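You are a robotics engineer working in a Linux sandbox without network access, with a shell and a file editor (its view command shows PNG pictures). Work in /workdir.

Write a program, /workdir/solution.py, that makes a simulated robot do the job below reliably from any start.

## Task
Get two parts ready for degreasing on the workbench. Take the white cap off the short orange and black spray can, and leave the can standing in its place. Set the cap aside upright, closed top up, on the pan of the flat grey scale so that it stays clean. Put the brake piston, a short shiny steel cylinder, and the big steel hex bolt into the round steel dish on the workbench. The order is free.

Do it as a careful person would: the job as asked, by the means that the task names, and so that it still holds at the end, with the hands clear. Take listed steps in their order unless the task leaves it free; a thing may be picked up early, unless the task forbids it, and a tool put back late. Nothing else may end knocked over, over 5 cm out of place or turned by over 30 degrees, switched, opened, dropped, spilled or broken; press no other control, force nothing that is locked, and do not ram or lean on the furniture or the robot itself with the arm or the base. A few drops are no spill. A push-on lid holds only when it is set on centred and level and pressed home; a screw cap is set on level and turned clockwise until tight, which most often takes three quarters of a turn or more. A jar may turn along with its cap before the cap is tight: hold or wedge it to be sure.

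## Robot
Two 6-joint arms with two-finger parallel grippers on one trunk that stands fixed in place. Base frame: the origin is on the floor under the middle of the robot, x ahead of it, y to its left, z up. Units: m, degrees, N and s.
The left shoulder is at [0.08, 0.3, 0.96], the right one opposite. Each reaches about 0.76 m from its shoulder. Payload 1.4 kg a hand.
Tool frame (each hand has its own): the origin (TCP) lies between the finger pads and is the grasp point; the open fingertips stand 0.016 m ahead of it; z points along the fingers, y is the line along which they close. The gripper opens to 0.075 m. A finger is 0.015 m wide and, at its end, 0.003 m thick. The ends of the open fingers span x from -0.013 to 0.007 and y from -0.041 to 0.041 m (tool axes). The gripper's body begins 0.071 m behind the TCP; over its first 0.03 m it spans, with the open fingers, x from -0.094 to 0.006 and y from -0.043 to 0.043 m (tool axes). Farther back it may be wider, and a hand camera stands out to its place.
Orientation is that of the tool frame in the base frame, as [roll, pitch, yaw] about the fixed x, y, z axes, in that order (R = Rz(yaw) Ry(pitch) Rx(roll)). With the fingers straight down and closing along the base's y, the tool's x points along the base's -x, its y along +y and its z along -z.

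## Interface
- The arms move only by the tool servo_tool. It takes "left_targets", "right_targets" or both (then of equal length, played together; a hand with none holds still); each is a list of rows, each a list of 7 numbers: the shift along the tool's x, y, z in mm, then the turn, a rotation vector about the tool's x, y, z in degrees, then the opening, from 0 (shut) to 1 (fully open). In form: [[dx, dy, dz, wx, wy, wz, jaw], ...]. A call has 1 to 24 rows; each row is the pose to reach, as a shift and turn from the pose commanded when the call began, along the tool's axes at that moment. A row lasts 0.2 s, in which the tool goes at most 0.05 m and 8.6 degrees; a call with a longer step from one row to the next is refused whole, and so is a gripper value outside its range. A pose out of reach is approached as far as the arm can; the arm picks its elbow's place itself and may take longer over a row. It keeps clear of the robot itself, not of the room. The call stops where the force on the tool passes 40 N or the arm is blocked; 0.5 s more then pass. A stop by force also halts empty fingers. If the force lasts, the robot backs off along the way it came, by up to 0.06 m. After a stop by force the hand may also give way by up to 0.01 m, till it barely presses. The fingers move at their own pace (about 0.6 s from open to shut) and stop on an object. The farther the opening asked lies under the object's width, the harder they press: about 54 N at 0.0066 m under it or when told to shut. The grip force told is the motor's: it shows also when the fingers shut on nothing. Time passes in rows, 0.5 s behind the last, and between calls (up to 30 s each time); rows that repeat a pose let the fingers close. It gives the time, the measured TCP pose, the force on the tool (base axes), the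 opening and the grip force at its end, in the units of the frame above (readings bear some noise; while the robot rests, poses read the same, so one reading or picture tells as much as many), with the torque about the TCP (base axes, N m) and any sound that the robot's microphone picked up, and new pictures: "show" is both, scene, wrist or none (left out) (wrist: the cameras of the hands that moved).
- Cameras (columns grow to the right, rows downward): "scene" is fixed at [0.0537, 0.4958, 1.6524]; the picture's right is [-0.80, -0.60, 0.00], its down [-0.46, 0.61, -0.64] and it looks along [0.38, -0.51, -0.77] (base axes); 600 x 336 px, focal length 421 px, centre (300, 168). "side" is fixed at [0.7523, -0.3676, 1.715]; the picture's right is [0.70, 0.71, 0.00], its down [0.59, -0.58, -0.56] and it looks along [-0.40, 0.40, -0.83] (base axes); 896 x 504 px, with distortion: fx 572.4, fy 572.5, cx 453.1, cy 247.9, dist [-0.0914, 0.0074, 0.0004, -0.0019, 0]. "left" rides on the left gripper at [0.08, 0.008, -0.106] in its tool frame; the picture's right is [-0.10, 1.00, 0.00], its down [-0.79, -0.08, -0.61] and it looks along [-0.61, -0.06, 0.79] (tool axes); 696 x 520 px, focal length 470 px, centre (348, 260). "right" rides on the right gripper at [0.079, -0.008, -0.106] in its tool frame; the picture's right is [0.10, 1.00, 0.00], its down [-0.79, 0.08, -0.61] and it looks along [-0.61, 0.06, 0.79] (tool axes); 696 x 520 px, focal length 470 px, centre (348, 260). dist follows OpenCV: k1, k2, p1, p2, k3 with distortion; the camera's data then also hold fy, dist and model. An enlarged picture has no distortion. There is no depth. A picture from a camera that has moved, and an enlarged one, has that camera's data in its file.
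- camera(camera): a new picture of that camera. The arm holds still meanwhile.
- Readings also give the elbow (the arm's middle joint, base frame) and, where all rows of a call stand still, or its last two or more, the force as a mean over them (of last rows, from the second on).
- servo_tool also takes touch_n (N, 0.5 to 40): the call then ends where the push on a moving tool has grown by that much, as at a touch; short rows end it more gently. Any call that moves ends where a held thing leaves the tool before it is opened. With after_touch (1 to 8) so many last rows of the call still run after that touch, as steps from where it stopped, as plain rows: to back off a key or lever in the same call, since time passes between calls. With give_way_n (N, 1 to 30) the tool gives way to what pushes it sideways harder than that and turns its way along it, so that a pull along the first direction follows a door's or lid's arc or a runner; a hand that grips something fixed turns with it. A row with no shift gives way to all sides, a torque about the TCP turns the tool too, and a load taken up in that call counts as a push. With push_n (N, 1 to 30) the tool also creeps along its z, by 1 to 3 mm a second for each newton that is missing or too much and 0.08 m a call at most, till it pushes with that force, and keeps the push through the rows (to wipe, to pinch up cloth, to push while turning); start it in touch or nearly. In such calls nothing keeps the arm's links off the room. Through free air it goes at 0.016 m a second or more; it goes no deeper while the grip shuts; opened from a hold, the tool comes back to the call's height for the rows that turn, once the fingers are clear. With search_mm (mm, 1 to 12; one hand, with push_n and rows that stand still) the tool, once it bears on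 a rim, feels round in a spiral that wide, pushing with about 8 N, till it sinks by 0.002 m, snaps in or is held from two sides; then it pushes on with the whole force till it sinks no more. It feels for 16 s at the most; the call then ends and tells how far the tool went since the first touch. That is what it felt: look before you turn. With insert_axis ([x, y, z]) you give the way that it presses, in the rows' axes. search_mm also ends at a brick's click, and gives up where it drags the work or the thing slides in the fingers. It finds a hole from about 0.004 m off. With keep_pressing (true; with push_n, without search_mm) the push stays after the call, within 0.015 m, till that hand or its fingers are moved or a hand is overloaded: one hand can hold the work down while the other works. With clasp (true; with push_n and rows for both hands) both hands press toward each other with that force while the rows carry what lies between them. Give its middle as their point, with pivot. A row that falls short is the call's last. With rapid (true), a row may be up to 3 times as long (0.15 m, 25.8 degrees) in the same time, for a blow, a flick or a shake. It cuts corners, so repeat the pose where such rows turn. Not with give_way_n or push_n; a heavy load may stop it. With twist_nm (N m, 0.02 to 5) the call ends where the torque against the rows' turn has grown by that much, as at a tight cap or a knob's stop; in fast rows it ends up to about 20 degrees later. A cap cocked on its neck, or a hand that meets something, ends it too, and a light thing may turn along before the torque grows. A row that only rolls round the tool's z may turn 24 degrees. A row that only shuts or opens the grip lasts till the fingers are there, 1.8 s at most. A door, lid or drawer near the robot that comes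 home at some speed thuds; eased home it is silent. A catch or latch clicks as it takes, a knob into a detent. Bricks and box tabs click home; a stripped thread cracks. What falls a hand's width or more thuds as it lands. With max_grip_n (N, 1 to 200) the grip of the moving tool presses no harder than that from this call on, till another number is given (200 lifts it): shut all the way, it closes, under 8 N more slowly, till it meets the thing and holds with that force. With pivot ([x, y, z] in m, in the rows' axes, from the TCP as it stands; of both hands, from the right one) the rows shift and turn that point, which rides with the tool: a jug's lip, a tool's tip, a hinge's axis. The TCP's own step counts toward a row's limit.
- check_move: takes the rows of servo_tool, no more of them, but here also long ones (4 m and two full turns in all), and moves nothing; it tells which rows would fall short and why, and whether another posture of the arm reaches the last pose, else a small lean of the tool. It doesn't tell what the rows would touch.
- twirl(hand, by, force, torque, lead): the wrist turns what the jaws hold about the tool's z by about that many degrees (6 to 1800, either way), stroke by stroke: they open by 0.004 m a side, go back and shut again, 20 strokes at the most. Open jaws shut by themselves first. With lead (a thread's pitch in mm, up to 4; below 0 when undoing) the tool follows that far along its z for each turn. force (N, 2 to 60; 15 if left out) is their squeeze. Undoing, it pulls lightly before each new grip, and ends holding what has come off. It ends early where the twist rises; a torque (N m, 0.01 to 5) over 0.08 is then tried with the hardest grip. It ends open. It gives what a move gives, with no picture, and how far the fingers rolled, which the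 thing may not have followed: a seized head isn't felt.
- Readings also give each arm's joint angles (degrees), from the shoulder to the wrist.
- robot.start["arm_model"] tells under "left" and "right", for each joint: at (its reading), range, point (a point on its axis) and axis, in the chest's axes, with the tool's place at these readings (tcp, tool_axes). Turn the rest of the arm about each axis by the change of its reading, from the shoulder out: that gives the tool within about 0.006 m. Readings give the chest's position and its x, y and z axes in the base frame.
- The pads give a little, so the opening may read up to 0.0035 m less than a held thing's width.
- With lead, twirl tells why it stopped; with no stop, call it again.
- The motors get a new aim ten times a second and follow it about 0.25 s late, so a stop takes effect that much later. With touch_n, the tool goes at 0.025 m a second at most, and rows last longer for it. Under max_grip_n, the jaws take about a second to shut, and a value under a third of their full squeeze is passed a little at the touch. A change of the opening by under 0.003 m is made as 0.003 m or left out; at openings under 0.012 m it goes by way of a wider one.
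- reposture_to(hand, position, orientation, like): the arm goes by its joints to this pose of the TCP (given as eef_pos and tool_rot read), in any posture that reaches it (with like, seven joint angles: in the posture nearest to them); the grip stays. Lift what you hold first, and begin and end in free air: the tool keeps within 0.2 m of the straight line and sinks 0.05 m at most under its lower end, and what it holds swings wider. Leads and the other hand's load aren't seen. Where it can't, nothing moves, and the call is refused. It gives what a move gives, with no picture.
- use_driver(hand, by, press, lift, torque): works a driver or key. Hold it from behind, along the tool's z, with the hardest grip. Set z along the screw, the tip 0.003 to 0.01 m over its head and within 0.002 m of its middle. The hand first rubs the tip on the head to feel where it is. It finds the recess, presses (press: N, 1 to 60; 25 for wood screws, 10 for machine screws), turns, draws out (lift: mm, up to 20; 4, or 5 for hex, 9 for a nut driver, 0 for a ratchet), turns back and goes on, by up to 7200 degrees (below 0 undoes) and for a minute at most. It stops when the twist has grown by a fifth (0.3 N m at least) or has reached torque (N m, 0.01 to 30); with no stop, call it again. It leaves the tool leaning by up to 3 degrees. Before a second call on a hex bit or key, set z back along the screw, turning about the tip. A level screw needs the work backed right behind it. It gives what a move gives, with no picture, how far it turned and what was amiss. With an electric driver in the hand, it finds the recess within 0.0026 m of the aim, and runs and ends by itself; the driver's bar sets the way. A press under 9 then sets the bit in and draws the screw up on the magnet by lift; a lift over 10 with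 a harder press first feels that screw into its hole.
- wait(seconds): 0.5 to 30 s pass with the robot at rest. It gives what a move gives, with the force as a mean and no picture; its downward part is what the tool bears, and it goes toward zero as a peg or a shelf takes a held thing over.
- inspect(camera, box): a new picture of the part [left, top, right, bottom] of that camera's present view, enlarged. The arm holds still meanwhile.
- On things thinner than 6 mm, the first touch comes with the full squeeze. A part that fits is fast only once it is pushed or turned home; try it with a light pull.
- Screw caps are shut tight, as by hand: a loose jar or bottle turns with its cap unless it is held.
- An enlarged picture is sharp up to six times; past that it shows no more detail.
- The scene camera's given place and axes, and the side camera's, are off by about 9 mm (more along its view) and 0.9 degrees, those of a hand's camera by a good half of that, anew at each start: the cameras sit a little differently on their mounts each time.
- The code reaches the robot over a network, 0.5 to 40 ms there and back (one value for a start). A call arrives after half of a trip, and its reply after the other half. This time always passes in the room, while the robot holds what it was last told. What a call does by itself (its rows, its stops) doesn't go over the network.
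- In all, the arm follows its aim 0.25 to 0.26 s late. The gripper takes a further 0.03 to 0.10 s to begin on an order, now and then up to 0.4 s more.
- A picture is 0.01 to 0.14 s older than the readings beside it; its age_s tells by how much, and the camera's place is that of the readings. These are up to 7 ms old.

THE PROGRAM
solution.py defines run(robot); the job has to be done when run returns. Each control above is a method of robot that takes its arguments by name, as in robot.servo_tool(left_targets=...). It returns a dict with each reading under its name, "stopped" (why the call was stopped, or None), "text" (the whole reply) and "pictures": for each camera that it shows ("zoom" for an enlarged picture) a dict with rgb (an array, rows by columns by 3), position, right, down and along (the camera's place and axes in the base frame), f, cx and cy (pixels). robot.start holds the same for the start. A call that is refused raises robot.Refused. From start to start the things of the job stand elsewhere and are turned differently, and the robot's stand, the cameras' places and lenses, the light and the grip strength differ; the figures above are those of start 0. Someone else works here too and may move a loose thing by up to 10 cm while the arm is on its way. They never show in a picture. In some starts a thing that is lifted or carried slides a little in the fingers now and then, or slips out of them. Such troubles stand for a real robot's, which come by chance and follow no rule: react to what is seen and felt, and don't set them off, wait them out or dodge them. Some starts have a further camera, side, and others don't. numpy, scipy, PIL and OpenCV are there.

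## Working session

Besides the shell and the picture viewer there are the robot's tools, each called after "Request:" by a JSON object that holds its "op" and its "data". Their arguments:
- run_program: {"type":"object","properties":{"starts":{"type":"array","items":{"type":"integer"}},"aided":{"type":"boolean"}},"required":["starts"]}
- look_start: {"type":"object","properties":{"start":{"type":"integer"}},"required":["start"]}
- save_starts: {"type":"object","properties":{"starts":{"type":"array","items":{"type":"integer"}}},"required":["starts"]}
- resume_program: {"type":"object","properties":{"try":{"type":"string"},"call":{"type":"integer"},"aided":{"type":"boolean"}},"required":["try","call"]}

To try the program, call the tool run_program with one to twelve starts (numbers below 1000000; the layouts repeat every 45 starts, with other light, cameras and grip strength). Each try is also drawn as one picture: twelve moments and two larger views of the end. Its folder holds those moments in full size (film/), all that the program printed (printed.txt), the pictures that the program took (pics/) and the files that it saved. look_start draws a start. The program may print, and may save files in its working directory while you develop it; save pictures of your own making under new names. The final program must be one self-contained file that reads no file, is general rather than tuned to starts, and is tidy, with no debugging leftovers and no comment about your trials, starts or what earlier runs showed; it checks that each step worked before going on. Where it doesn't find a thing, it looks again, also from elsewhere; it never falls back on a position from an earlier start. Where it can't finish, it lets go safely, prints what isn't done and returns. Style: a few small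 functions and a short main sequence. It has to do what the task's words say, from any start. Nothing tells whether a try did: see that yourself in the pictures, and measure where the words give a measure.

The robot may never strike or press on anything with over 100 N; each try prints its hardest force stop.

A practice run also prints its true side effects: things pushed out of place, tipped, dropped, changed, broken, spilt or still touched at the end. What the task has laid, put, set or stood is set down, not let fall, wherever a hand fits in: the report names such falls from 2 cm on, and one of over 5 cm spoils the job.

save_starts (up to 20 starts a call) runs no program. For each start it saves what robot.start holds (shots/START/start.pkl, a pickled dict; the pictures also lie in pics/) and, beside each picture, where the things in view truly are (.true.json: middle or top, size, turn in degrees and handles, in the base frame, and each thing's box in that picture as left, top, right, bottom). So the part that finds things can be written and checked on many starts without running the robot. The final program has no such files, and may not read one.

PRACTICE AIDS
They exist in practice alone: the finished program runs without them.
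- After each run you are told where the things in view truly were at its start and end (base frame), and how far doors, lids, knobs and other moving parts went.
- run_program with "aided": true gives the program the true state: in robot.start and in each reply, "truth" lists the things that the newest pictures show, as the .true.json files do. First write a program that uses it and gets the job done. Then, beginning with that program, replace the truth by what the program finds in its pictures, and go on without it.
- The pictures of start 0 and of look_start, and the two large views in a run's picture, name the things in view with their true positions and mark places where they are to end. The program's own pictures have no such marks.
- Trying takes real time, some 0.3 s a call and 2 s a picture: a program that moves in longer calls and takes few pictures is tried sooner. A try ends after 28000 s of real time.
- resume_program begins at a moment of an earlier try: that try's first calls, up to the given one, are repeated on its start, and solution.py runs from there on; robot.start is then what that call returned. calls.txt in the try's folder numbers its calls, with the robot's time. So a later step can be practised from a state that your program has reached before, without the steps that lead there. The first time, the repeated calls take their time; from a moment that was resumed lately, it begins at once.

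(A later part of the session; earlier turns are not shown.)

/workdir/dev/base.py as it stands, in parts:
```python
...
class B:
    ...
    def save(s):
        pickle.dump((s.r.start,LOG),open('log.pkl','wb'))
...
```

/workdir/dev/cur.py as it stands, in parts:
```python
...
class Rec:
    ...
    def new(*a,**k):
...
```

Request:
{"op": "run_program", "data": {"starts": [116,117,118,119,120,121,122,123,124,125,126,422]}}

```text
start 116: the program ran to its end; ended at 275 s after 213 calls; force stops 0; side effects: none; picture: runs/055_start116/film.png
truly, at the start (base frame, m): small capped brake cleaner can middle [0.437, 0.041, 0.931], turned -153.0 degrees; lid middle [0.437, 0.041, 1.003], turned -153.0 degrees; scale pan top [0.52, 0.25, 0.883], turned -90.0 degrees; brake piston middle [0.588, -0.027, 0.865], turned 62.0 degrees; steel parts dish middle [0.421, -0.279, 0.871], turned 2.0 degrees; M10 hex bolt middle [0.679, -0.134, 0.858], turned -21.0 degrees; scale tare key middle [0.42, 0.197, 0.879], slid to -0.0 (shut 0.0, open 0.002); parts scale middle [0.495, 0.25, 0.866], turned -90.0 degrees; sponge middle [0.68, -0.305, 0.866]; brake cleaner can middle [0.67, 0.265, 0.996], turned -90.0 degrees; copper paste tin middle [0.675, 0.16, 0.863], turned -90.0 degrees; left workbench drawer middle [0.675, 0.289, 0.724], slid to 0.0 (shut 0.0, open 0.685); middle workbench drawer middle [0.675, -0.15, 0.724], slid to 0.0 (shut 0.0, open 0.685); brake disc middle [0.72, -0.47, 0.852], turned -90.0 degrees
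truly, at the end (base frame, m): small capped brake cleaner can middle [0.435, 0.038, 0.931], turned -153.0 degrees; lid middle [0.517, 0.249, 0.906], turned -124.0 degrees; scale pan top [0.52, 0.25, 0.883], turned -90.0 degrees; brake piston middle [0.391, -0.276, 0.879], turned 25.0 degrees; steel parts dish middle [0.421, -0.279, 0.871], turned 2.0 degrees; M10 hex bolt middle [0.44, -0.292, 0.872], turned 78.0 degrees; scale tare key middle [0.42, 0.197, 0.879], slid to -0.0 (shut 0.0, open 0.002); parts scale middle [0.495, 0.25, 0.866], turned -90.0 degrees
truly, parts that move: scale tare key slides from 0 (shut) to 2 (open) mm: -0 at the start, -0 to -0 on the way, -0 at the end; left workbench drawer slides from 0 (shut) to 685 (open) mm: 0 at the start, 0 to 0 on the way, 0 at the end; middle workbench drawer slides from 0 (shut) to 685 (open) mm: 0 at the start, 0 to 0 on the way, 0 at the end; bench can spray button slides from 0 (shut) to 3 (open) mm: -0 at the start, -0 to -0 on the way, -0 at the end; right workbench drawer slides from 0 (shut) to 685 (open) mm: 0 at the start, 0 to 0 on the way, 0 at the end; bath timer dial turns from 0 (shut) to 90 (open) degrees: 0 at the start, 0 to 0 on the way, 0 at the end; bronze bush slides from 0 (shut) to 26 (open) mm: 0 at the start, 0 to 0 on the way, 0 at the end

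start 117: the program ran to its end; ended at 527 s after 355 calls; force stops 0; side effects: none; picture: runs/055_start117/film.png
truly, at the start (base frame, m): small capped brake cleaner can middle [0.478, -0.038, 0.931], turned 23.0 degrees; lid middle [0.478, -0.038, 1.003], turned 23.0 degrees; scale pan top [0.47, 0.2, 0.883], turned -90.0 degrees; brake piston middle [0.406, -0.139, 0.865], turned 15.0 degrees; steel parts dish middle [0.429, -0.297, 0.871], turned 137.0 degrees; M10 hex bolt middle [0.622, -0.19, 0.858], turned 19.0 degrees; scale tare key middle [0.37, 0.147, 0.879], slid to -0.0 (shut 0.0, open 0.002); parts scale middle [0.445, 0.2, 0.866], turned -90.0 degrees; sponge middle [0.63, -0.355, 0.866]; wire brush middle [0.725, -0.26, 0.87], turned -90.0 degrees; brake cleaner can middle [0.62, 0.215, 0.996], turned -90.0 degrees; brake disc middle [0.67, -0.52, 0.852], turned -90.0 degrees; left workbench drawer middle [0.625, 0.239, 0.724], slid to 0.0 (shut 0.0, open 0.685); copper paste tin middle [0.625, 0.11, 0.863], turned -90.0 degrees; spanner middle [0.68, -0.03, 0.854], turned -90.0 degrees; float bowl middle [0.8, -0.328, 0.867], turned -80.0 degrees
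truly, at the end (base frame, m): small capped brake cleaner can middle [0.478, -0.04, 0.931], turned 24.0 degrees; lid middle [0.47, 0.206, 0.906], turned 62.0 degrees; scale pan top [0.47, 0.2, 0.883], turned -90.0 degrees; brake piston middle [0.405, -0.286, 0.879], turned -52.0 degrees; steel parts dish middle [0.429, -0.297, 0.871], turned 137.0 degrees; M10 hex bolt middle [0.447, -0.309, 0.871], turned 70.0 degrees; scale tare key middle [0.37, 0.147, 0.879], slid to -0.0 (shut 0.0, open 0.002); parts scale middle [0.445, 0.2, 0.866], turned -90.0 degrees; brake cleaner can middle [0.62, 0.215, 0.996], turned -90.0 degrees; bench can spray button middle [0.62, 0.215, 1.153], slid to -0.0 (shut 0.0, open 0.003); sponge middle [0.63, -0.355, 0.866]
truly, parts that move: scale tare key slides from 0 (shut) to 2 (open) mm: -0 at the start, -0 to -0 on the way, -0 at the end; left workbench drawer slides from 0 (shut) to 685 (open) mm: 0 at the start, 0 to 0 on the way, 0 at the end; bench can spray button slides from 0 (shut) to 3 (open) mm: -0 at the start, -0 to -0 on the way, -0 at the end; middle workbench drawer slides from 0 (shut) to 685 (open) mm: 0 at the start, 0 to 0 on the way, 0 at the end; bronze bush slides from 0 (shut) to 26 (open) mm: 0 at the start, 0 to 0 on the way, 0 at the end
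Starting over: the right hand was stopped: stopped in row 6 (right hand): the held thing left the tool; the commanded pose is now the measured one
Starting over: the fingers shut beside the bolt
Starting over: the right hand was stopped: stopped in row 3 (right hand): the held thing left the tool; the commanded pose is now the measured one

start 118: the program ran to its end; ended at 274 s after 220 calls; force stops 0; side effects: none; picture: runs/055_start118/film.png
truly, at the start (base frame, m): small capped brake cleaner can middle [0.649, 0.025, 0.931], turned 142.0 degrees; lid middle [0.649, 0.025, 1.003], turned 142.0 degrees; scale pan top [0.52, 0.3, 0.883], turned -90.0 degrees; brake piston middle [0.413, 0.03, 0.865], turned 0.0 degrees; steel parts dish middle [0.475, -0.245, 0.871], turned -55.0 degrees; M10 hex bolt middle [0.659, -0.147, 0.858], turned 95.0 degrees; scale tare key middle [0.42, 0.247, 0.879], slid to -0.0 (shut 0.0, open 0.002); parts scale middle [0.495, 0.3, 0.866], turned -90.0 degrees; sponge middle [0.68, -0.255, 0.866]; brake cleaner can middle [0.67, 0.315, 0.996], turned -90.0 degrees; copper paste tin middle [0.675, 0.21, 0.863], turned -90.0 degrees; left workbench drawer middle [0.675, 0.339, 0.724], slid to 0.0 (shut 0.0, open 0.685); brake disc middle [0.72, -0.42, 0.852], turned -90.0 degrees; middle workbench drawer middle [0.675, -0.1, 0.724], slid to 0.0 (shut 0.0, open 0.685)
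truly, at the end (base frame, m): small capped brake cleaner can middle [0.651, 0.025, 0.931], turned 142.0 degrees; lid middle [0.514, 0.3, 0.906], turned -106.0 degrees; scale pan top [0.52, 0.3, 0.883], turned -90.0 degrees; brake piston middle [0.446, -0.251, 0.879], turned -37.0 degrees; steel parts dish middle [0.475, -0.245, 0.871], turned -55.0 degrees; M10 hex bolt middle [0.503, -0.257, 0.872], turned 113.0 degrees; scale tare key middle [0.42, 0.247, 0.879], slid to -0.0 (shut 0.0, open 0.002); parts scale middle [0.495, 0.3, 0.866], turned -90.0 degrees; brake cleaner can middle [0.67, 0.315, 0.996], turned -90.0 degrees
truly, parts that move: scale tare key slides from 0 (shut) to 2 (open) mm: -0 at the start, -0 to -0 on the way, -0 at the end; left workbench drawer slides from 0 (shut) to 685 (open) mm: 0 at the start, 0 to 0 on the way, 0 at the end; middle workbench drawer slides from 0 (shut) to 685 (open) mm: 0 at the start, 0 to 0 on the way, 0 at the end; bench can spray button slides from 0 (shut) to 3 (open) mm: -0 at the start, -0 to -0 on the way, -0 at the end; right workbench drawer slides from 0 (shut) to 685 (open) mm: 0 at the start, 0 to 0 on the way, 0 at the end; bath timer dial turns from 0 (shut) to 90 (open) degrees: 0 at the start, 0 to 0 on the way, 0 at the end

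start 119: the program ran to its end; ended at 419 s after 313 calls; force stops 0; side effects: none; picture: runs/055_start119/film.png
truly, at the start (base frame, m): small capped brake cleaner can middle [0.532, 0.229, 0.931], turned -114.0 degrees; lid middle [0.532, 0.229, 1.003], turned -114.0 degrees; scale pan top [0.52, 0.4, 0.883], turned -90.0 degrees; brake piston middle [0.446, 0.191, 0.865], turned -17.0 degrees; steel parts dish middle [0.539, -0.191, 0.871], turned 1.0 degrees; M10 hex bolt middle [0.618, -0.059, 0.858], turned -147.0 degrees; scale tare key middle [0.42, 0.347, 0.879], slid to -0.0 (shut 0.0, open 0.002); parts scale middle [0.495, 0.4, 0.866], turned -90.0 degrees; sponge middle [0.68, -0.155, 0.866]; brake disc middle [0.72, -0.32, 0.852], turned -90.0 degrees; right workbench drawer middle [0.675, -0.439, 0.724], slid to 0.0 (shut 0.0, open 0.685); measuring jug middle [0.68, -0.52, 0.922], turned -90.0 degrees; copper paste tin middle [0.675, 0.31, 0.863], turned -90.0 degrees; brake cleaner can middle [0.67, 0.415, 0.996], turned -90.0 degrees; left workbench drawer middle [0.675, 0.439, 0.724], slid to 0.0 (shut 0.0, open 0.685); wire brush middle [0.775, -0.06, 0.87], turned -90.0 degrees
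truly, at the end (base frame, m): small capped brake cleaner can middle [0.531, 0.229, 0.931], turned -114.0 degrees; lid middle [0.51, 0.4, 0.906], turned -99.0 degrees; scale pan top [0.52, 0.4, 0.883], turned -90.0 degrees; brake piston middle [0.507, -0.21, 0.879], turned -53.0 degrees; steel parts dish middle [0.539, -0.191, 0.871], turned 1.0 degrees; M10 hex bolt middle [0.548, -0.182, 0.872], turned 133.0 degrees; scale tare key middle [0.42, 0.347, 0.879], slid to -0.0 (shut 0.0, open 0.002); parts scale middle [0.495, 0.4, 0.866], turned -90.0 degrees
truly, parts that move: scale tare key slides from 0 (shut) to 2 (open) mm: -0 at the start, -0 to -0 on the way, -0 at the end; right workbench drawer slides from 0 (shut) to 685 (open) mm: 0 at the start, 0 to 0 on the way, 0 at the end; left workbench drawer slides from 0 (shut) to 685 (open) mm: 0 at the start, 0 to 0 on the way, 0 at the end; middle workbench drawer slides from 0 (shut) to 685 (open) mm: 0 at the start, 0 to 0 on the way, 0 at the end; bench can spray button slides from 0 (shut) to 3 (open) mm: -0 at the start, -0 to -0 on the way, -0 at the end; bronze bush slides from 0 (shut) to 26 (open) mm: 0 at the start, 0 to 0 on the way, 0 at the end
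Starting over: the right hand was stopped: stopped in row 1 (right hand): the held thing left the tool; the commanded pose is now the measured one

start 120: the program ran to its end; ended at 232 s after 201 calls; force stops 0; side effects: none; picture: runs/055_start120/film.png
truly, at the start (base frame, m): small capped brake cleaner can middle [0.476, 0.053, 0.931], turned -3.0 degrees; lid middle [0.476, 0.053, 1.003], turned -3.0 degrees; scale pan top [0.52, 0.2, 0.883], turned -90.0 degrees; brake piston middle [0.576, -0.159, 0.865], turned 126.0 degrees; steel parts dish middle [0.464, -0.368, 0.871], turned 18.0 degrees; M10 hex bolt middle [0.629, -0.09, 0.858], turned 170.0 degrees; scale tare key middle [0.42, 0.147, 0.879], slid to -0.0 (shut 0.0, open 0.002); parts scale middle [0.495, 0.2, 0.866], turned -90.0 degrees; sponge middle [0.68, -0.355, 0.866]; brake cleaner can middle [0.67, 0.215, 0.996], turned -90.0 degrees; left workbench drawer middle [0.675, 0.239, 0.724], slid to 0.0 (shut 0.0, open 0.685); middle workbench drawer middle [0.675, -0.2, 0.724], slid to 0.0 (shut 0.0, open 0.685); copper paste tin middle [0.675, 0.11, 0.863], turned -90.0 degrees
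truly, at the end (base frame, m): small capped brake cleaner can middle [0.474, 0.052, 0.931], turned -3.0 degrees; lid middle [0.524, 0.195, 0.906], turned 33.0 degrees; scale pan top [0.52, 0.2, 0.883], turned -90.0 degrees; brake piston middle [0.431, -0.369, 0.879], turned 106.0 degrees; steel parts dish middle [0.464, -0.368, 0.871], turned 18.0 degrees; M10 hex bolt middle [0.484, -0.377, 0.872], turned 95.0 degrees; scale tare key middle [0.42, 0.147, 0.879], slid to -0.0 (shut 0.0, open 0.002); parts scale middle [0.495, 0.2, 0.866], turned -90.0 degrees
truly, parts that move: scale tare key slides from 0 (shut) to 2 (open) mm: -0 at the start, -0 to -0 on the way, -0 at the end; left workbench drawer slides from 0 (shut) to 685 (open) mm: 0 at the start, 0 to 0 on the way, 0 at the end; middle workbench drawer slides from 0 (shut) to 685 (open) mm: 0 at the start, 0 to 0 on the way, 0 at the end; bench can spray button slides from 0 (shut) to 3 (open) mm: -0 at the start, -0 to -0 on the way, -0 at the end; right workbench drawer slides from 0 (shut) to 685 (open) mm: 0 at the start, 0 to 0 on the way, 0 at the end; bronze bush slides from 0 (shut) to 26 (open) mm: 0 at the start, 0 to 0 on the way, 0 at the end

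start 121: the program ran to its end; ended at 242 s after 206 calls; force stops 0; side effects: none; picture: runs/055_start121/film.png
truly, at the start (base frame, m): small capped brake cleaner can middle [0.511, -0.074, 0.931], turned -152.0 degrees; lid middle [0.511, -0.074, 1.003], turned -152.0 degrees; scale pan top [0.47, 0.2, 0.883], turned -90.0 degrees; brake piston middle [0.444, 0.025, 0.865], turned 86.0 degrees; steel parts dish middle [0.413, -0.372, 0.871], turned -138.0 degrees; M10 hex bolt middle [0.587, -0.261, 0.858], turned 165.0 degrees; scale tare key middle [0.37, 0.147, 0.879], slid to -0.0 (shut 0.0, open 0.002); parts scale middle [0.445, 0.2, 0.866], turned -90.0 degrees; sponge middle [0.63, -0.355, 0.866]; wire brush middle [0.725, -0.26, 0.87], turned -90.0 degrees; brake cleaner can middle [0.62, 0.215, 0.996], turned -90.0 degrees; brake disc middle [0.67, -0.52, 0.852], turned -90.0 degrees; left workbench drawer middle [0.625, 0.239, 0.724], slid to 0.0 (shut 0.0, open 0.685); copper paste tin middle [0.625, 0.11, 0.863], turned -90.0 degrees; spanner middle [0.68, -0.03, 0.854], turned -90.0 degrees; float bowl middle [0.8, -0.328, 0.867], turned -80.0 degrees
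truly, at the end (base frame, m): small capped brake cleaner can middle [0.513, -0.076, 0.931], turned -154.0 degrees; lid middle [0.469, 0.198, 0.906], turned -121.0 degrees; scale pan top [0.47, 0.2, 0.883], turned -90.0 degrees; brake piston middle [0.384, -0.356, 0.879], turned 24.0 degrees; steel parts dish middle [0.413, -0.371, 0.871], turned -138.0 degrees; M10 hex bolt middle [0.436, -0.376, 0.872], turned -120.0 degrees; scale tare key middle [0.37, 0.147, 0.879], slid to -0.0 (shut 0.0, open 0.002); parts scale middle [0.445, 0.2, 0.866], turned -90.0 degrees; brake cleaner can middle [0.62, 0.215, 0.996], turned -90.0 degrees; bench can spray button middle [0.62, 0.215, 1.153], slid to -0.0 (shut 0.0, open 0.003); sponge middle [0.63, -0.355, 0.866]
truly, parts that move: scale tare key slides from 0 (shut) to 2 (open) mm: -0 at the start, -0 to -0 on the way, -0 at the end; left workbench drawer slides from 0 (shut) to 685 (open) mm: 0 at the start, 0 to 0 on the way, 0 at the end; bench can spray button slides from 0 (shut) to 3 (open) mm: -0 at the start, -0 to -0 on the way, -0 at the end; middle workbench drawer slides from 0 (shut) to 685 (open) mm: 0 at the start, 0 to 0 on the way, 0 at the end

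start 122: the program ran to its end; ended at 316 s after 247 calls; force stops 0; side effects: none; picture: runs/055_start122/film.png
truly, at the start (base frame, m): small capped brake cleaner can middle [0.434, -0.039, 0.931], turned 93.0 degrees; lid middle [0.434, -0.039, 1.003], turned 93.0 degrees; scale pan top [0.52, 0.25, 0.883], turned -90.0 degrees; brake piston middle [0.431, -0.166, 0.865], turned 174.0 degrees; steel parts dish middle [0.494, -0.292, 0.871], turned 92.0 degrees; M10 hex bolt middle [0.596, -0.055, 0.858], turned -113.0 degrees; scale tare key middle [0.42, 0.197, 0.879], slid to -0.0 (shut 0.0, open 0.002); parts scale middle [0.495, 0.25, 0.866], turned -90.0 degrees; sponge middle [0.68, -0.305, 0.866]; brake cleaner can middle [0.67, 0.265, 0.996], turned -90.0 degrees; copper paste tin middle [0.675, 0.16, 0.863], turned -90.0 degrees; left workbench drawer middle [0.675, 0.289, 0.724], slid to 0.0 (shut 0.0, open 0.685); middle workbench drawer middle [0.675, -0.15, 0.724], slid to 0.0 (shut 0.0, open 0.685); brake disc middle [0.72, -0.47, 0.852], turned -90.0 degrees
truly, at the end (base frame, m): small capped brake cleaner can middle [0.436, -0.041, 0.931], turned 92.0 degrees; lid middle [0.515, 0.246, 0.906], turned 113.0 degrees; scale pan top [0.52, 0.25, 0.883], turned -90.0 degrees; brake piston middle [0.465, -0.303, 0.879], turned 156.0 degrees; steel parts dish middle [0.494, -0.292, 0.871], turned 92.0 degrees; M10 hex bolt middle [0.508, -0.281, 0.872], turned 116.0 degrees; scale tare key middle [0.42, 0.197, 0.879], slid to -0.0 (shut 0.0, open 0.002); parts scale middle [0.495, 0.25, 0.866], turned -90.0 degrees
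truly, parts that move: scale tare key slides from 0 (shut) to 2 (open) mm: -0 at the start, -0 to -0 on the way, -0 at the end; left workbench drawer slides from 0 (shut) to 685 (open) mm: 0 at the start, 0 to 0 on the way, 0 at the end; middle workbench drawer slides from 0 (shut) to 685 (open) mm: 0 at the start, 0 to 0 on the way, 0 at the end; bench can spray button slides from 0 (shut) to 3 (open) mm: -0 at the start, -0 to -0 on the way, -0 at the end; bronze bush slides from 0 (shut) to 26 (open) mm: 0 at the start, 0 to 0 on the way, 0 at the end
Starting over: the fingers shut beside the piston

start 123: the program ran to its end; ended at 395 s after 270 calls; force stops 0; side effects: none; picture: runs/055_start123/film.png
truly, at the start (base frame, m): small capped brake cleaner can middle [0.566, 0.138, 0.931], turned -28.0 degrees; lid middle [0.566, 0.138, 1.003], turned -28.0 degrees; scale pan top [0.57, 0.35, 0.883], turned -90.0 degrees; brake piston middle [0.65, -0.055, 0.865], turned -103.0 degrees; steel parts dish middle [0.519, -0.254, 0.871], turned -85.0 degrees; M10 hex bolt middle [0.757, -0.11, 0.858], turned -31.0 degrees; scale tare key middle [0.47, 0.297, 0.879], slid to -0.0 (shut 0.0, open 0.002); parts scale middle [0.545, 0.35, 0.866], turned -90.0 degrees; copper paste tin middle [0.725, 0.26, 0.863], turned -90.0 degrees; sponge middle [0.73, -0.205, 0.866]; brake cleaner can middle [0.72, 0.365, 0.996], turned -90.0 degrees; left workbench drawer middle [0.725, 0.389, 0.724], slid to 0.0 (shut 0.0, open 0.685); brake disc middle [0.77, -0.37, 0.852], turned -90.0 degrees; right workbench drawer middle [0.725, -0.489, 0.724], slid to 0.0 (shut 0.0, open 0.685); bench can spray button middle [0.72, 0.365, 1.153], slid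 to -0.0 (shut 0.0, open 0.003); spanner middle [0.78, 0.12, 0.854], turned -90.0 degrees
truly, at the end (base frame, m): small capped brake cleaner can middle [0.567, 0.139, 0.931], turned -27.0 degrees; lid middle [0.566, 0.355, 0.906], turned 113.0 degrees; scale pan top [0.57, 0.35, 0.883], turned -90.0 degrees; brake piston middle [0.545, -0.241, 0.879], turned -105.0 degrees; steel parts dish middle [0.519, -0.254, 0.871], turned -85.0 degrees; M10 hex bolt middle [0.499, -0.264, 0.872], turned 69.0 degrees; scale tare key middle [0.47, 0.297, 0.879], slid to -0.0 (shut 0.0, open 0.002); parts scale middle [0.545, 0.35, 0.866], turned -90.0 degrees
truly, parts that move: scale tare key slides from 0 (shut) to 2 (open) mm: -0 at the start, -0 to -0 on the way, -0 at the end; left workbench drawer slides from 0 (shut) to 685 (open) mm: 0 at the start, 0 to 0 on the way, 0 at the end; right workbench drawer slides from 0 (shut) to 685 (open) mm: 0 at the start, 0 to 0 on the way, 0 at the end; bench can spray button slides from 0 (shut) to 3 (open) mm: -0 at the start, -0 to -0 on the way, -0 at the end; middle workbench drawer slides from 0 (shut) to 685 (open) mm: 0 at the start, 0 to 0 on the way, 0 at the end; bath timer dial turns from 0 (shut) to 90 (open) degrees: 0 at the start, 0 to 0 on the way, 0 at the end

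start 124: the program ran to its end; ended at 346 s after 272 calls; force stops 0; side effects: none; picture: runs/055_start124/film.png
truly, at the start (base frame, m): small capped brake cleaner can middle [0.524, 0.107, 0.931], turned 161.0 degrees; lid middle [0.524, 0.107, 1.003], turned 161.0 degrees; scale pan top [0.52, 0.3, 0.883], turned -90.0 degrees; brake piston middle [0.599, 0.001, 0.865], turned 69.0 degrees; steel parts dish middle [0.491, -0.26, 0.871], turned -15.0 degrees; M10 hex bolt middle [0.701, -0.074, 0.858], turned -174.0 degrees; scale tare key middle [0.42, 0.247, 0.879], slid to -0.0 (shut 0.0, open 0.002); parts scale middle [0.495, 0.3, 0.866], turned -90.0 degrees; sponge middle [0.68, -0.255, 0.866]; brake cleaner can middle [0.67, 0.315, 0.996], turned -90.0 degrees; copper paste tin middle [0.675, 0.21, 0.863], turned -90.0 degrees; left workbench drawer middle [0.675, 0.339, 0.724], slid to 0.0 (shut 0.0, open 0.685); brake disc middle [0.72, -0.42, 0.852], turned -90.0 degrees; middle workbench drawer middle [0.675, -0.1, 0.724], slid to 0.0 (shut 0.0, open 0.685)
truly, at the end (base frame, m): small capped brake cleaner can middle [0.526, 0.107, 0.931], turned 161.0 degrees; lid middle [0.517, 0.302, 0.906], turned -176.0 degrees; scale pan top [0.52, 0.3, 0.883], turned -90.0 degrees; brake piston middle [0.51, -0.242, 0.879], turned 78.0 degrees; steel parts dish middle [0.491, -0.26, 0.871], turned -15.0 degrees; M10 hex bolt middle [0.47, -0.276, 0.872], turned 171.0 degrees; scale tare key middle [0.42, 0.247, 0.879], slid to -0.0 (shut 0.0, open 0.002); parts scale middle [0.495, 0.3, 0.866], turned -90.0 degrees; brake cleaner can middle [0.67, 0.315, 0.996], turned -90.0 degrees
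truly, parts that move: scale tare key slides from 0 (shut) to 2 (open) mm: -0 at the start, -0 to -0 on the way, -0 at the end; left workbench drawer slides from 0 (shut) to 685 (open) mm: 0 at the start, 0 to 0 on the way, 0 at the end; middle workbench drawer slides from 0 (shut) to 685 (open) mm: 0 at the start, 0 to 0 on the way, 0 at the end; bench can spray button slides from 0 (shut) to 3 (open) mm: -0 at the start, -0 to -0 on the way, -0 at the end; right workbench drawer slides from 0 (shut) to 685 (open) mm: 0 at the start, 0 to 0 on the way, 0 at the end; bronze bush slides from 0 (shut) to 26 (open) mm: 0 at the start, 0 to 0 on the way, 0 at the end
Starting over: the fingers shut beside the bolt

start 125: the program ran to its end; ended at 399 s after 265 calls; force stops 0; side effects: none; picture: runs/055_start125/film.png
truly, at the start (base frame, m): small capped brake cleaner can middle [0.674, 0.027, 0.931], turned 86.0 degrees; lid middle [0.674, 0.027, 1.003], turned 86.0 degrees; scale pan top [0.57, 0.25, 0.883], turned -90.0 degrees; brake piston middle [0.429, -0.035, 0.865], turned 49.0 degrees; steel parts dish middle [0.495, -0.324, 0.871], turned 167.0 degrees; M10 hex bolt middle [0.538, -0.139, 0.858], turned 111.0 degrees; scale tare key middle [0.47, 0.197, 0.879], slid to -0.0 (shut 0.0, open 0.002); parts scale middle [0.545, 0.25, 0.866], turned -90.0 degrees; brake cleaner can middle [0.72, 0.265, 0.996], turned -90.0 degrees; copper paste tin middle [0.725, 0.16, 0.863], turned -90.0 degrees; left workbench drawer middle [0.725, 0.289, 0.724], slid to 0.0 (shut 0.0, open 0.685); bench can spray button middle [0.72, 0.265, 1.153], slid to -0.0 (shut 0.0, open 0.003); sponge middle [0.73, -0.305, 0.866]; red workshop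 rag middle [0.8, 0.454, 0.855], its own corners [[0.67, 0.579, 0.853], [0.672, 0.332, 0.855], [0.929, 0.333, 0.853], [0.93, 0.58, 0.854]], 97% lying open; radiator cap middle [0.835, 0.23, 0.856], turned -90.0 degrees
truly, at the end (base frame, m): small capped brake cleaner can middle [0.676, 0.026, 0.931], turned 87.0 degrees; lid middle [0.568, 0.254, 0.906], turned 80.0 degrees; scale pan top [0.57, 0.25, 0.883], turned -90.0 degrees; brake piston middle [0.468, -0.328, 0.879], turned 16.0 degrees; steel parts dish middle [0.495, -0.324, 0.871], turned 167.0 degrees; M10 hex bolt middle [0.519, -0.33, 0.872], turned 109.0 degrees; scale tare key middle [0.47, 0.197, 0.879], slid to -0.0 (shut 0.0, open 0.002); parts scale middle [0.545, 0.25, 0.866], turned -90.0 degrees
truly, parts that move: scale tare key slides from 0 (shut) to 2 (open) mm: -0 at the start, -0 to -0 on the way, -0 at the end; left workbench drawer slides from 0 (shut) to 685 (open) mm: 0 at the start, 0 to 0 on the way, 0 at the end; bench can spray button slides from 0 (shut) to 3 (open) mm: -0 at the start, -0 to -0 on the way, -0 at the end; middle workbench drawer slides from 0 (shut) to 685 (open) mm: 0 at the start, 0 to 0 on the way, 0 at the end; right workbench drawer slides from 0 (shut) to 685 (open) mm: 0 at the start, 0 to 0 on the way, 0 at the end; bronze bush slides from 0 (shut) to 26 (open) mm: 0 at the start, 0 to 0 on the way, 0 at the end
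Starting over: the right hand was stopped: stopped in row 5 (right hand): the held thing left the tool; the commanded pose is now the measured one

start 126: the program ran to its end; ended at 266 s after 222 calls; force stops 0; side effects: none; picture: runs/055_start126/film.png
truly, at the start (base frame, m): small capped brake cleaner can middle [0.509, 0.044, 0.931], turned 109.0 degrees; lid middle [0.509, 0.044, 1.003], turned 109.0 degrees; scale pan top [0.52, 0.2, 0.883], turned -90.0 degrees; brake piston middle [0.564, -0.098, 0.865], turned 7.0 degrees; steel parts dish middle [0.483, -0.238, 0.871], turned -44.0 degrees; M10 hex bolt middle [0.629, -0.181, 0.858], turned -129.0 degrees; scale tare key middle [0.42, 0.147, 0.879], slid to -0.0 (shut 0.0, open 0.002); parts scale middle [0.495, 0.2, 0.866], turned -90.0 degrees; sponge middle [0.68, -0.355, 0.866]; brake cleaner can middle [0.67, 0.215, 0.996], turned -90.0 degrees; left workbench drawer middle [0.675, 0.239, 0.724], slid to 0.0 (shut 0.0, open 0.685); middle workbench drawer middle [0.675, -0.2, 0.724], slid to 0.0 (shut 0.0, open 0.685); copper paste tin middle [0.675, 0.11, 0.863], turned -90.0 degrees
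truly, at the end (base frame, m): small capped brake cleaner can middle [0.51, 0.05, 0.931], turned 102.0 degrees; lid middle [0.516, 0.202, 0.906], turned 127.0 degrees; scale pan top [0.52, 0.2, 0.883], turned -90.0 degrees; brake piston middle [0.456, -0.245, 0.879], turned -7.0 degrees; steel parts dish middle [0.483, -0.238, 0.871], turned -44.0 degrees; M10 hex bolt middle [0.506, -0.233, 0.872], turned 116.0 degrees; scale tare key middle [0.42, 0.147, 0.879], slid to -0.0 (shut 0.0, open 0.002); parts scale middle [0.495, 0.2, 0.866], turned -90.0 degrees
truly, parts that move: scale tare key slides from 0 (shut) to 2 (open) mm: -0 at the start, -0 to -0 on the way, -0 at the end; left workbench drawer slides from 0 (shut) to 685 (open) mm: 0 at the start, 0 to 0 on the way, 0 at the end; middle workbench drawer slides from 0 (shut) to 685 (open) mm: 0 at the start, 0 to 0 on the way, 0 at the end; bench can spray button slides from 0 (shut) to 3 (open) mm: -0 at the start, -0 to -0 on the way, -0 at the end; bath timer dial turns from 0 (shut) to 90 (open) degrees: 0 at the start, 0 to 0 on the way, 0 at the end; bronze bush slides from 0 (shut) to 26 (open) mm: 0 at the start, 0 to 0 on the way, 0 at the end

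start 422: the program ran to its end; ended at 449 s after 333 calls; force stops 0; side effects: none; picture: runs/055_start422/film.png
truly, at the start (base frame, m): small capped brake cleaner can middle [0.693, 0.114, 0.931], turned -78.0 degrees; lid middle [0.693, 0.114, 1.003], turned -78.0 degrees; scale pan top [0.62, 0.3, 0.883], turned -90.0 degrees; brake piston middle [0.555, 0.123, 0.865], turned -112.0 degrees; steel parts dish middle [0.528, -0.219, 0.871], turned 175.0 degrees; M10 hex bolt middle [0.721, -0.027, 0.858], turned -35.0 degrees; scale tare key middle [0.52, 0.247, 0.879], slid to -0.0 (shut 0.0, open 0.002); parts scale middle [0.595, 0.3, 0.866], turned -90.0 degrees; brake cleaner can middle [0.77, 0.315, 0.996], turned -90.0 degrees; copper paste tin middle [0.775, 0.21, 0.863], turned -90.0 degrees; sponge middle [0.78, -0.255, 0.866]; left workbench drawer middle [0.775, 0.339, 0.724], slid to 0.0 (shut 0.0, open 0.685); brake disc middle [0.82, -0.42, 0.852], turned -90.0 degrees
truly, at the end (base frame, m): small capped brake cleaner can middle [0.693, 0.114, 0.931], turned -83.0 degrees; lid middle [0.626, 0.295, 0.906], turned -61.0 degrees; scale pan top [0.62, 0.3, 0.883], turned -90.0 degrees; brake piston middle [0.546, -0.245, 0.879], turned 165.0 degrees; steel parts dish middle [0.528, -0.219, 0.871], turned 175.0 degrees; M10 hex bolt middle [0.52, -0.199, 0.872], turned -12.0 degrees; scale tare key middle [0.52, 0.247, 0.879], slid to -0.0 (shut 0.0, open 0.002); parts scale middle [0.595, 0.3, 0.866], turned -90.0 degrees
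truly, parts that move: scale tare key slides from 0 (shut) to 2 (open) mm: -0 at the start, -0 to -0 on the way, -0 at the end; left workbench drawer slides from 0 (shut) to 685 (open) mm: 0 at the start, 0 to 0 on the way, 0 at the end; bench can spray button slides from 0 (shut) to 3 (open) mm: -0 at the start, -0 to -0 on the way, -0 at the end; middle workbench drawer slides from 0 (shut) to 685 (open) mm: 0 at the start, 0 to 0 on the way, 0 at the end; right workbench drawer slides from 0 (shut) to 685 (open) mm: 0 at the start, 0 to 0 on the way, 0 at the end; bronze bush slides from 0 (shut) to 26 (open) mm: 0 at the start, 0 to 0 on the way, 0 at the end
```

```bash
cd /workdir/runs; ls 055_start117 055_start117/film | tr '\n' ' '; echo; python - <<'E'
from PIL import Image, ImageDraw
import glob
ds=sorted(glob.glob('055_start*'))
W,H=480,270
im=Image.new('RGB',(W*3,H*4))
for i,d in enumerate(ds):
    p=Image.open(d+'/film.png'); c=p.crop((960,410,1280,590)) if 0 else Image.open(sorted(glob.glob(d+'/film/*'))[-1])
    c=c.convert('RGB').resize((W,H),Image.LANCZOS); ImageDraw.Draw(c).text((4,4),d,fill='yellow'); im.paste(c,(i%3*W,i//3*H))
im.save('/workdir/dev/a.png')
E
for s in 117 119 125; do echo == $s; grep -n -B3 "left the tool" 055_start$s/calls.txt | cut -c1-170 | head -12; done; head -3 055_start117/calls.txt | cut -c1-200
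```

```text
055_start117: calls.txt film film.png pics printed.txt solution.py  055_start117/film: 00_0s.png 01_19s.png 02_67s.png 03_86s.png 04_109s.png 05_137s.png 06_186s.png 07_234s.png 08_302s.png 09_353s.png 10_453s.png 11_527s.png 
== 117
== 119
== 125
1 1.0 s servo_tool
2 3.1 s servo_tool
3 4.0 s servo_tool
```

View /workdir/dev/a.png

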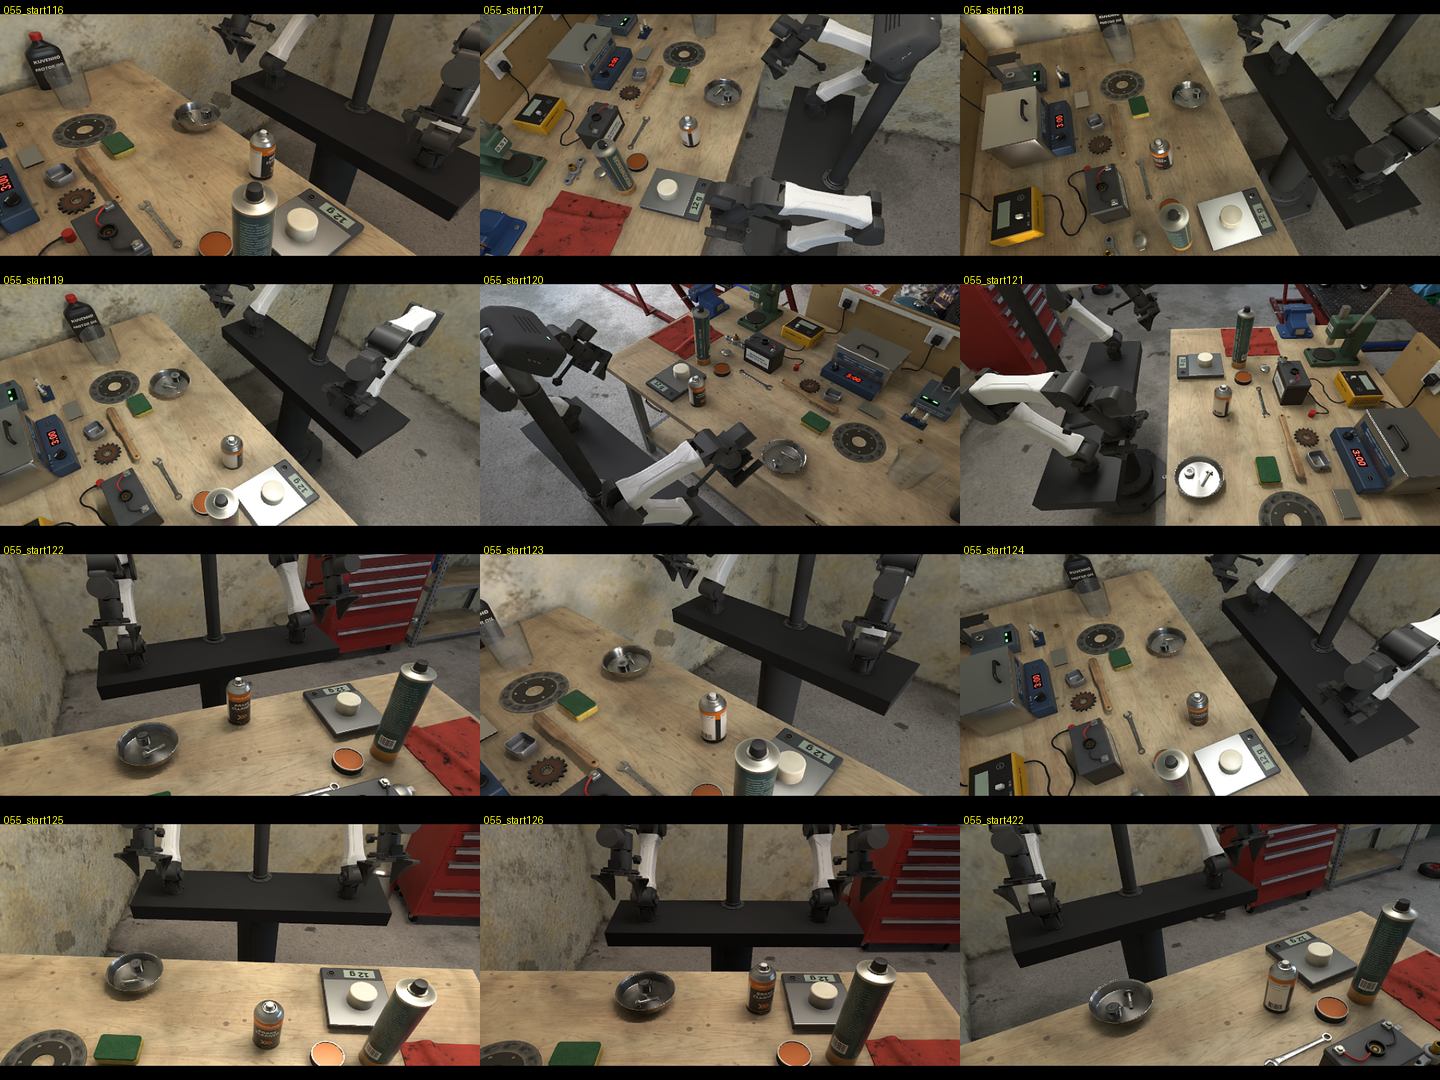

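```bash
cd /workdir/runs; python - <<'E'
from PIL import Image
im=Image.new('RGB',(1280,1200))
for i,d in enumerate(('055_start122','055_start124')): im.paste(Image.open(d+'/film.png').crop((0,0,1280,600)),(0,600*i))
im.save('/workdir/dev/a.png')
E
cmp /workdir/solution.py 055_start122/solution.py && echo "tested file is the current solution.py"; ls 055_start122/pics | grep -v json | tr '\n' ' ' | cut -c1-900
```

```text
tested file is the current solution.py
000_left.png 000_right.png 000_scene.png 000_side.png 008_zoom.png 009_zoom.png 010_zoom.png 011_zoom.png 012_zoom.png 013_zoom.png 014_zoom.png 015_zoom.png 016_zoom.png 018_left.png 021_left.png 023_left.png 025_left.png 028_left.png 032_right.png 034_right.png 036_right.png 039_right.png 041_right.png 043_zoom.png 045_zoom.png 046_zoom.png 050_right.png 051_zoom.png 062_zoom.png 063_zoom.png 064_zoom.png 065_zoom.png 066_zoom.png 067_zoom.png 068_zoom.png 069_zoom.png 070_zoom.png 073_left.png 075_left.png 077_left.png 080_left.png 082_left.png 086_right.png 088_right.png 091_right.png 093_right.png 095_right.png 098_zoom.png 100_zoom.png 101_zoom.png 105_right.png 106_zoom.png 113_zoom.png 114_zoom.png 115_zoom.png 118_right.png 119_zoom.png 122_zoom.png 126_right.png 127_zoom.png 129_zoom.png 130_zoom.png 131_zoom.png 136_right.png 137_zoom.png 149_zoom.png 150_zoom.png 151_zoom.png
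```

View /workdir/dev/a.png

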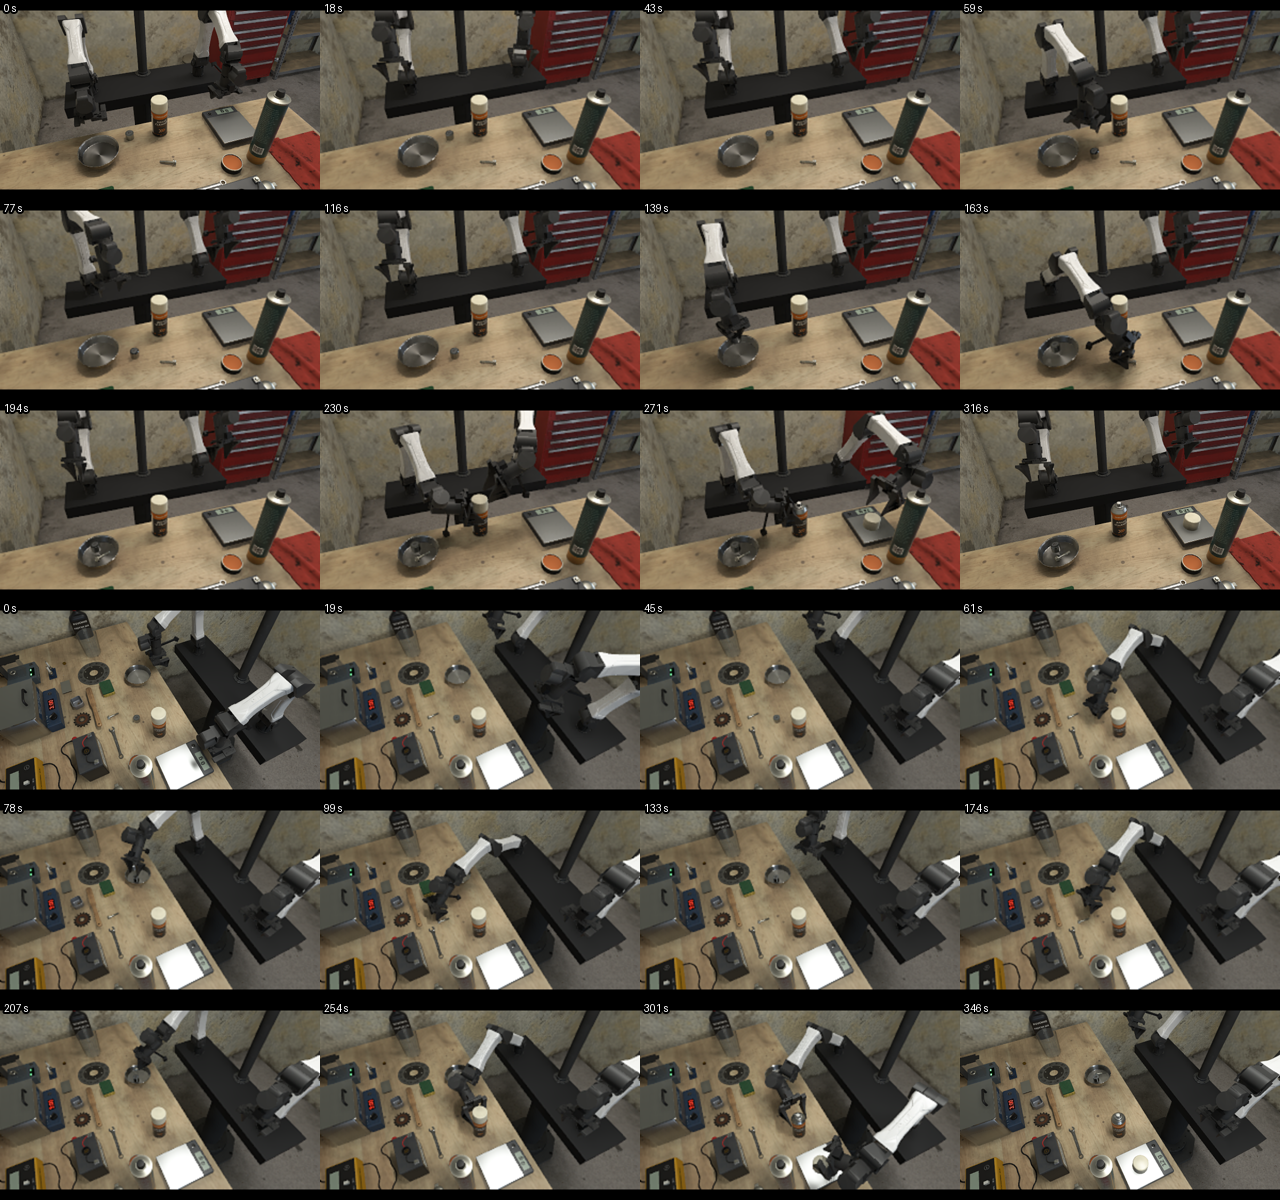

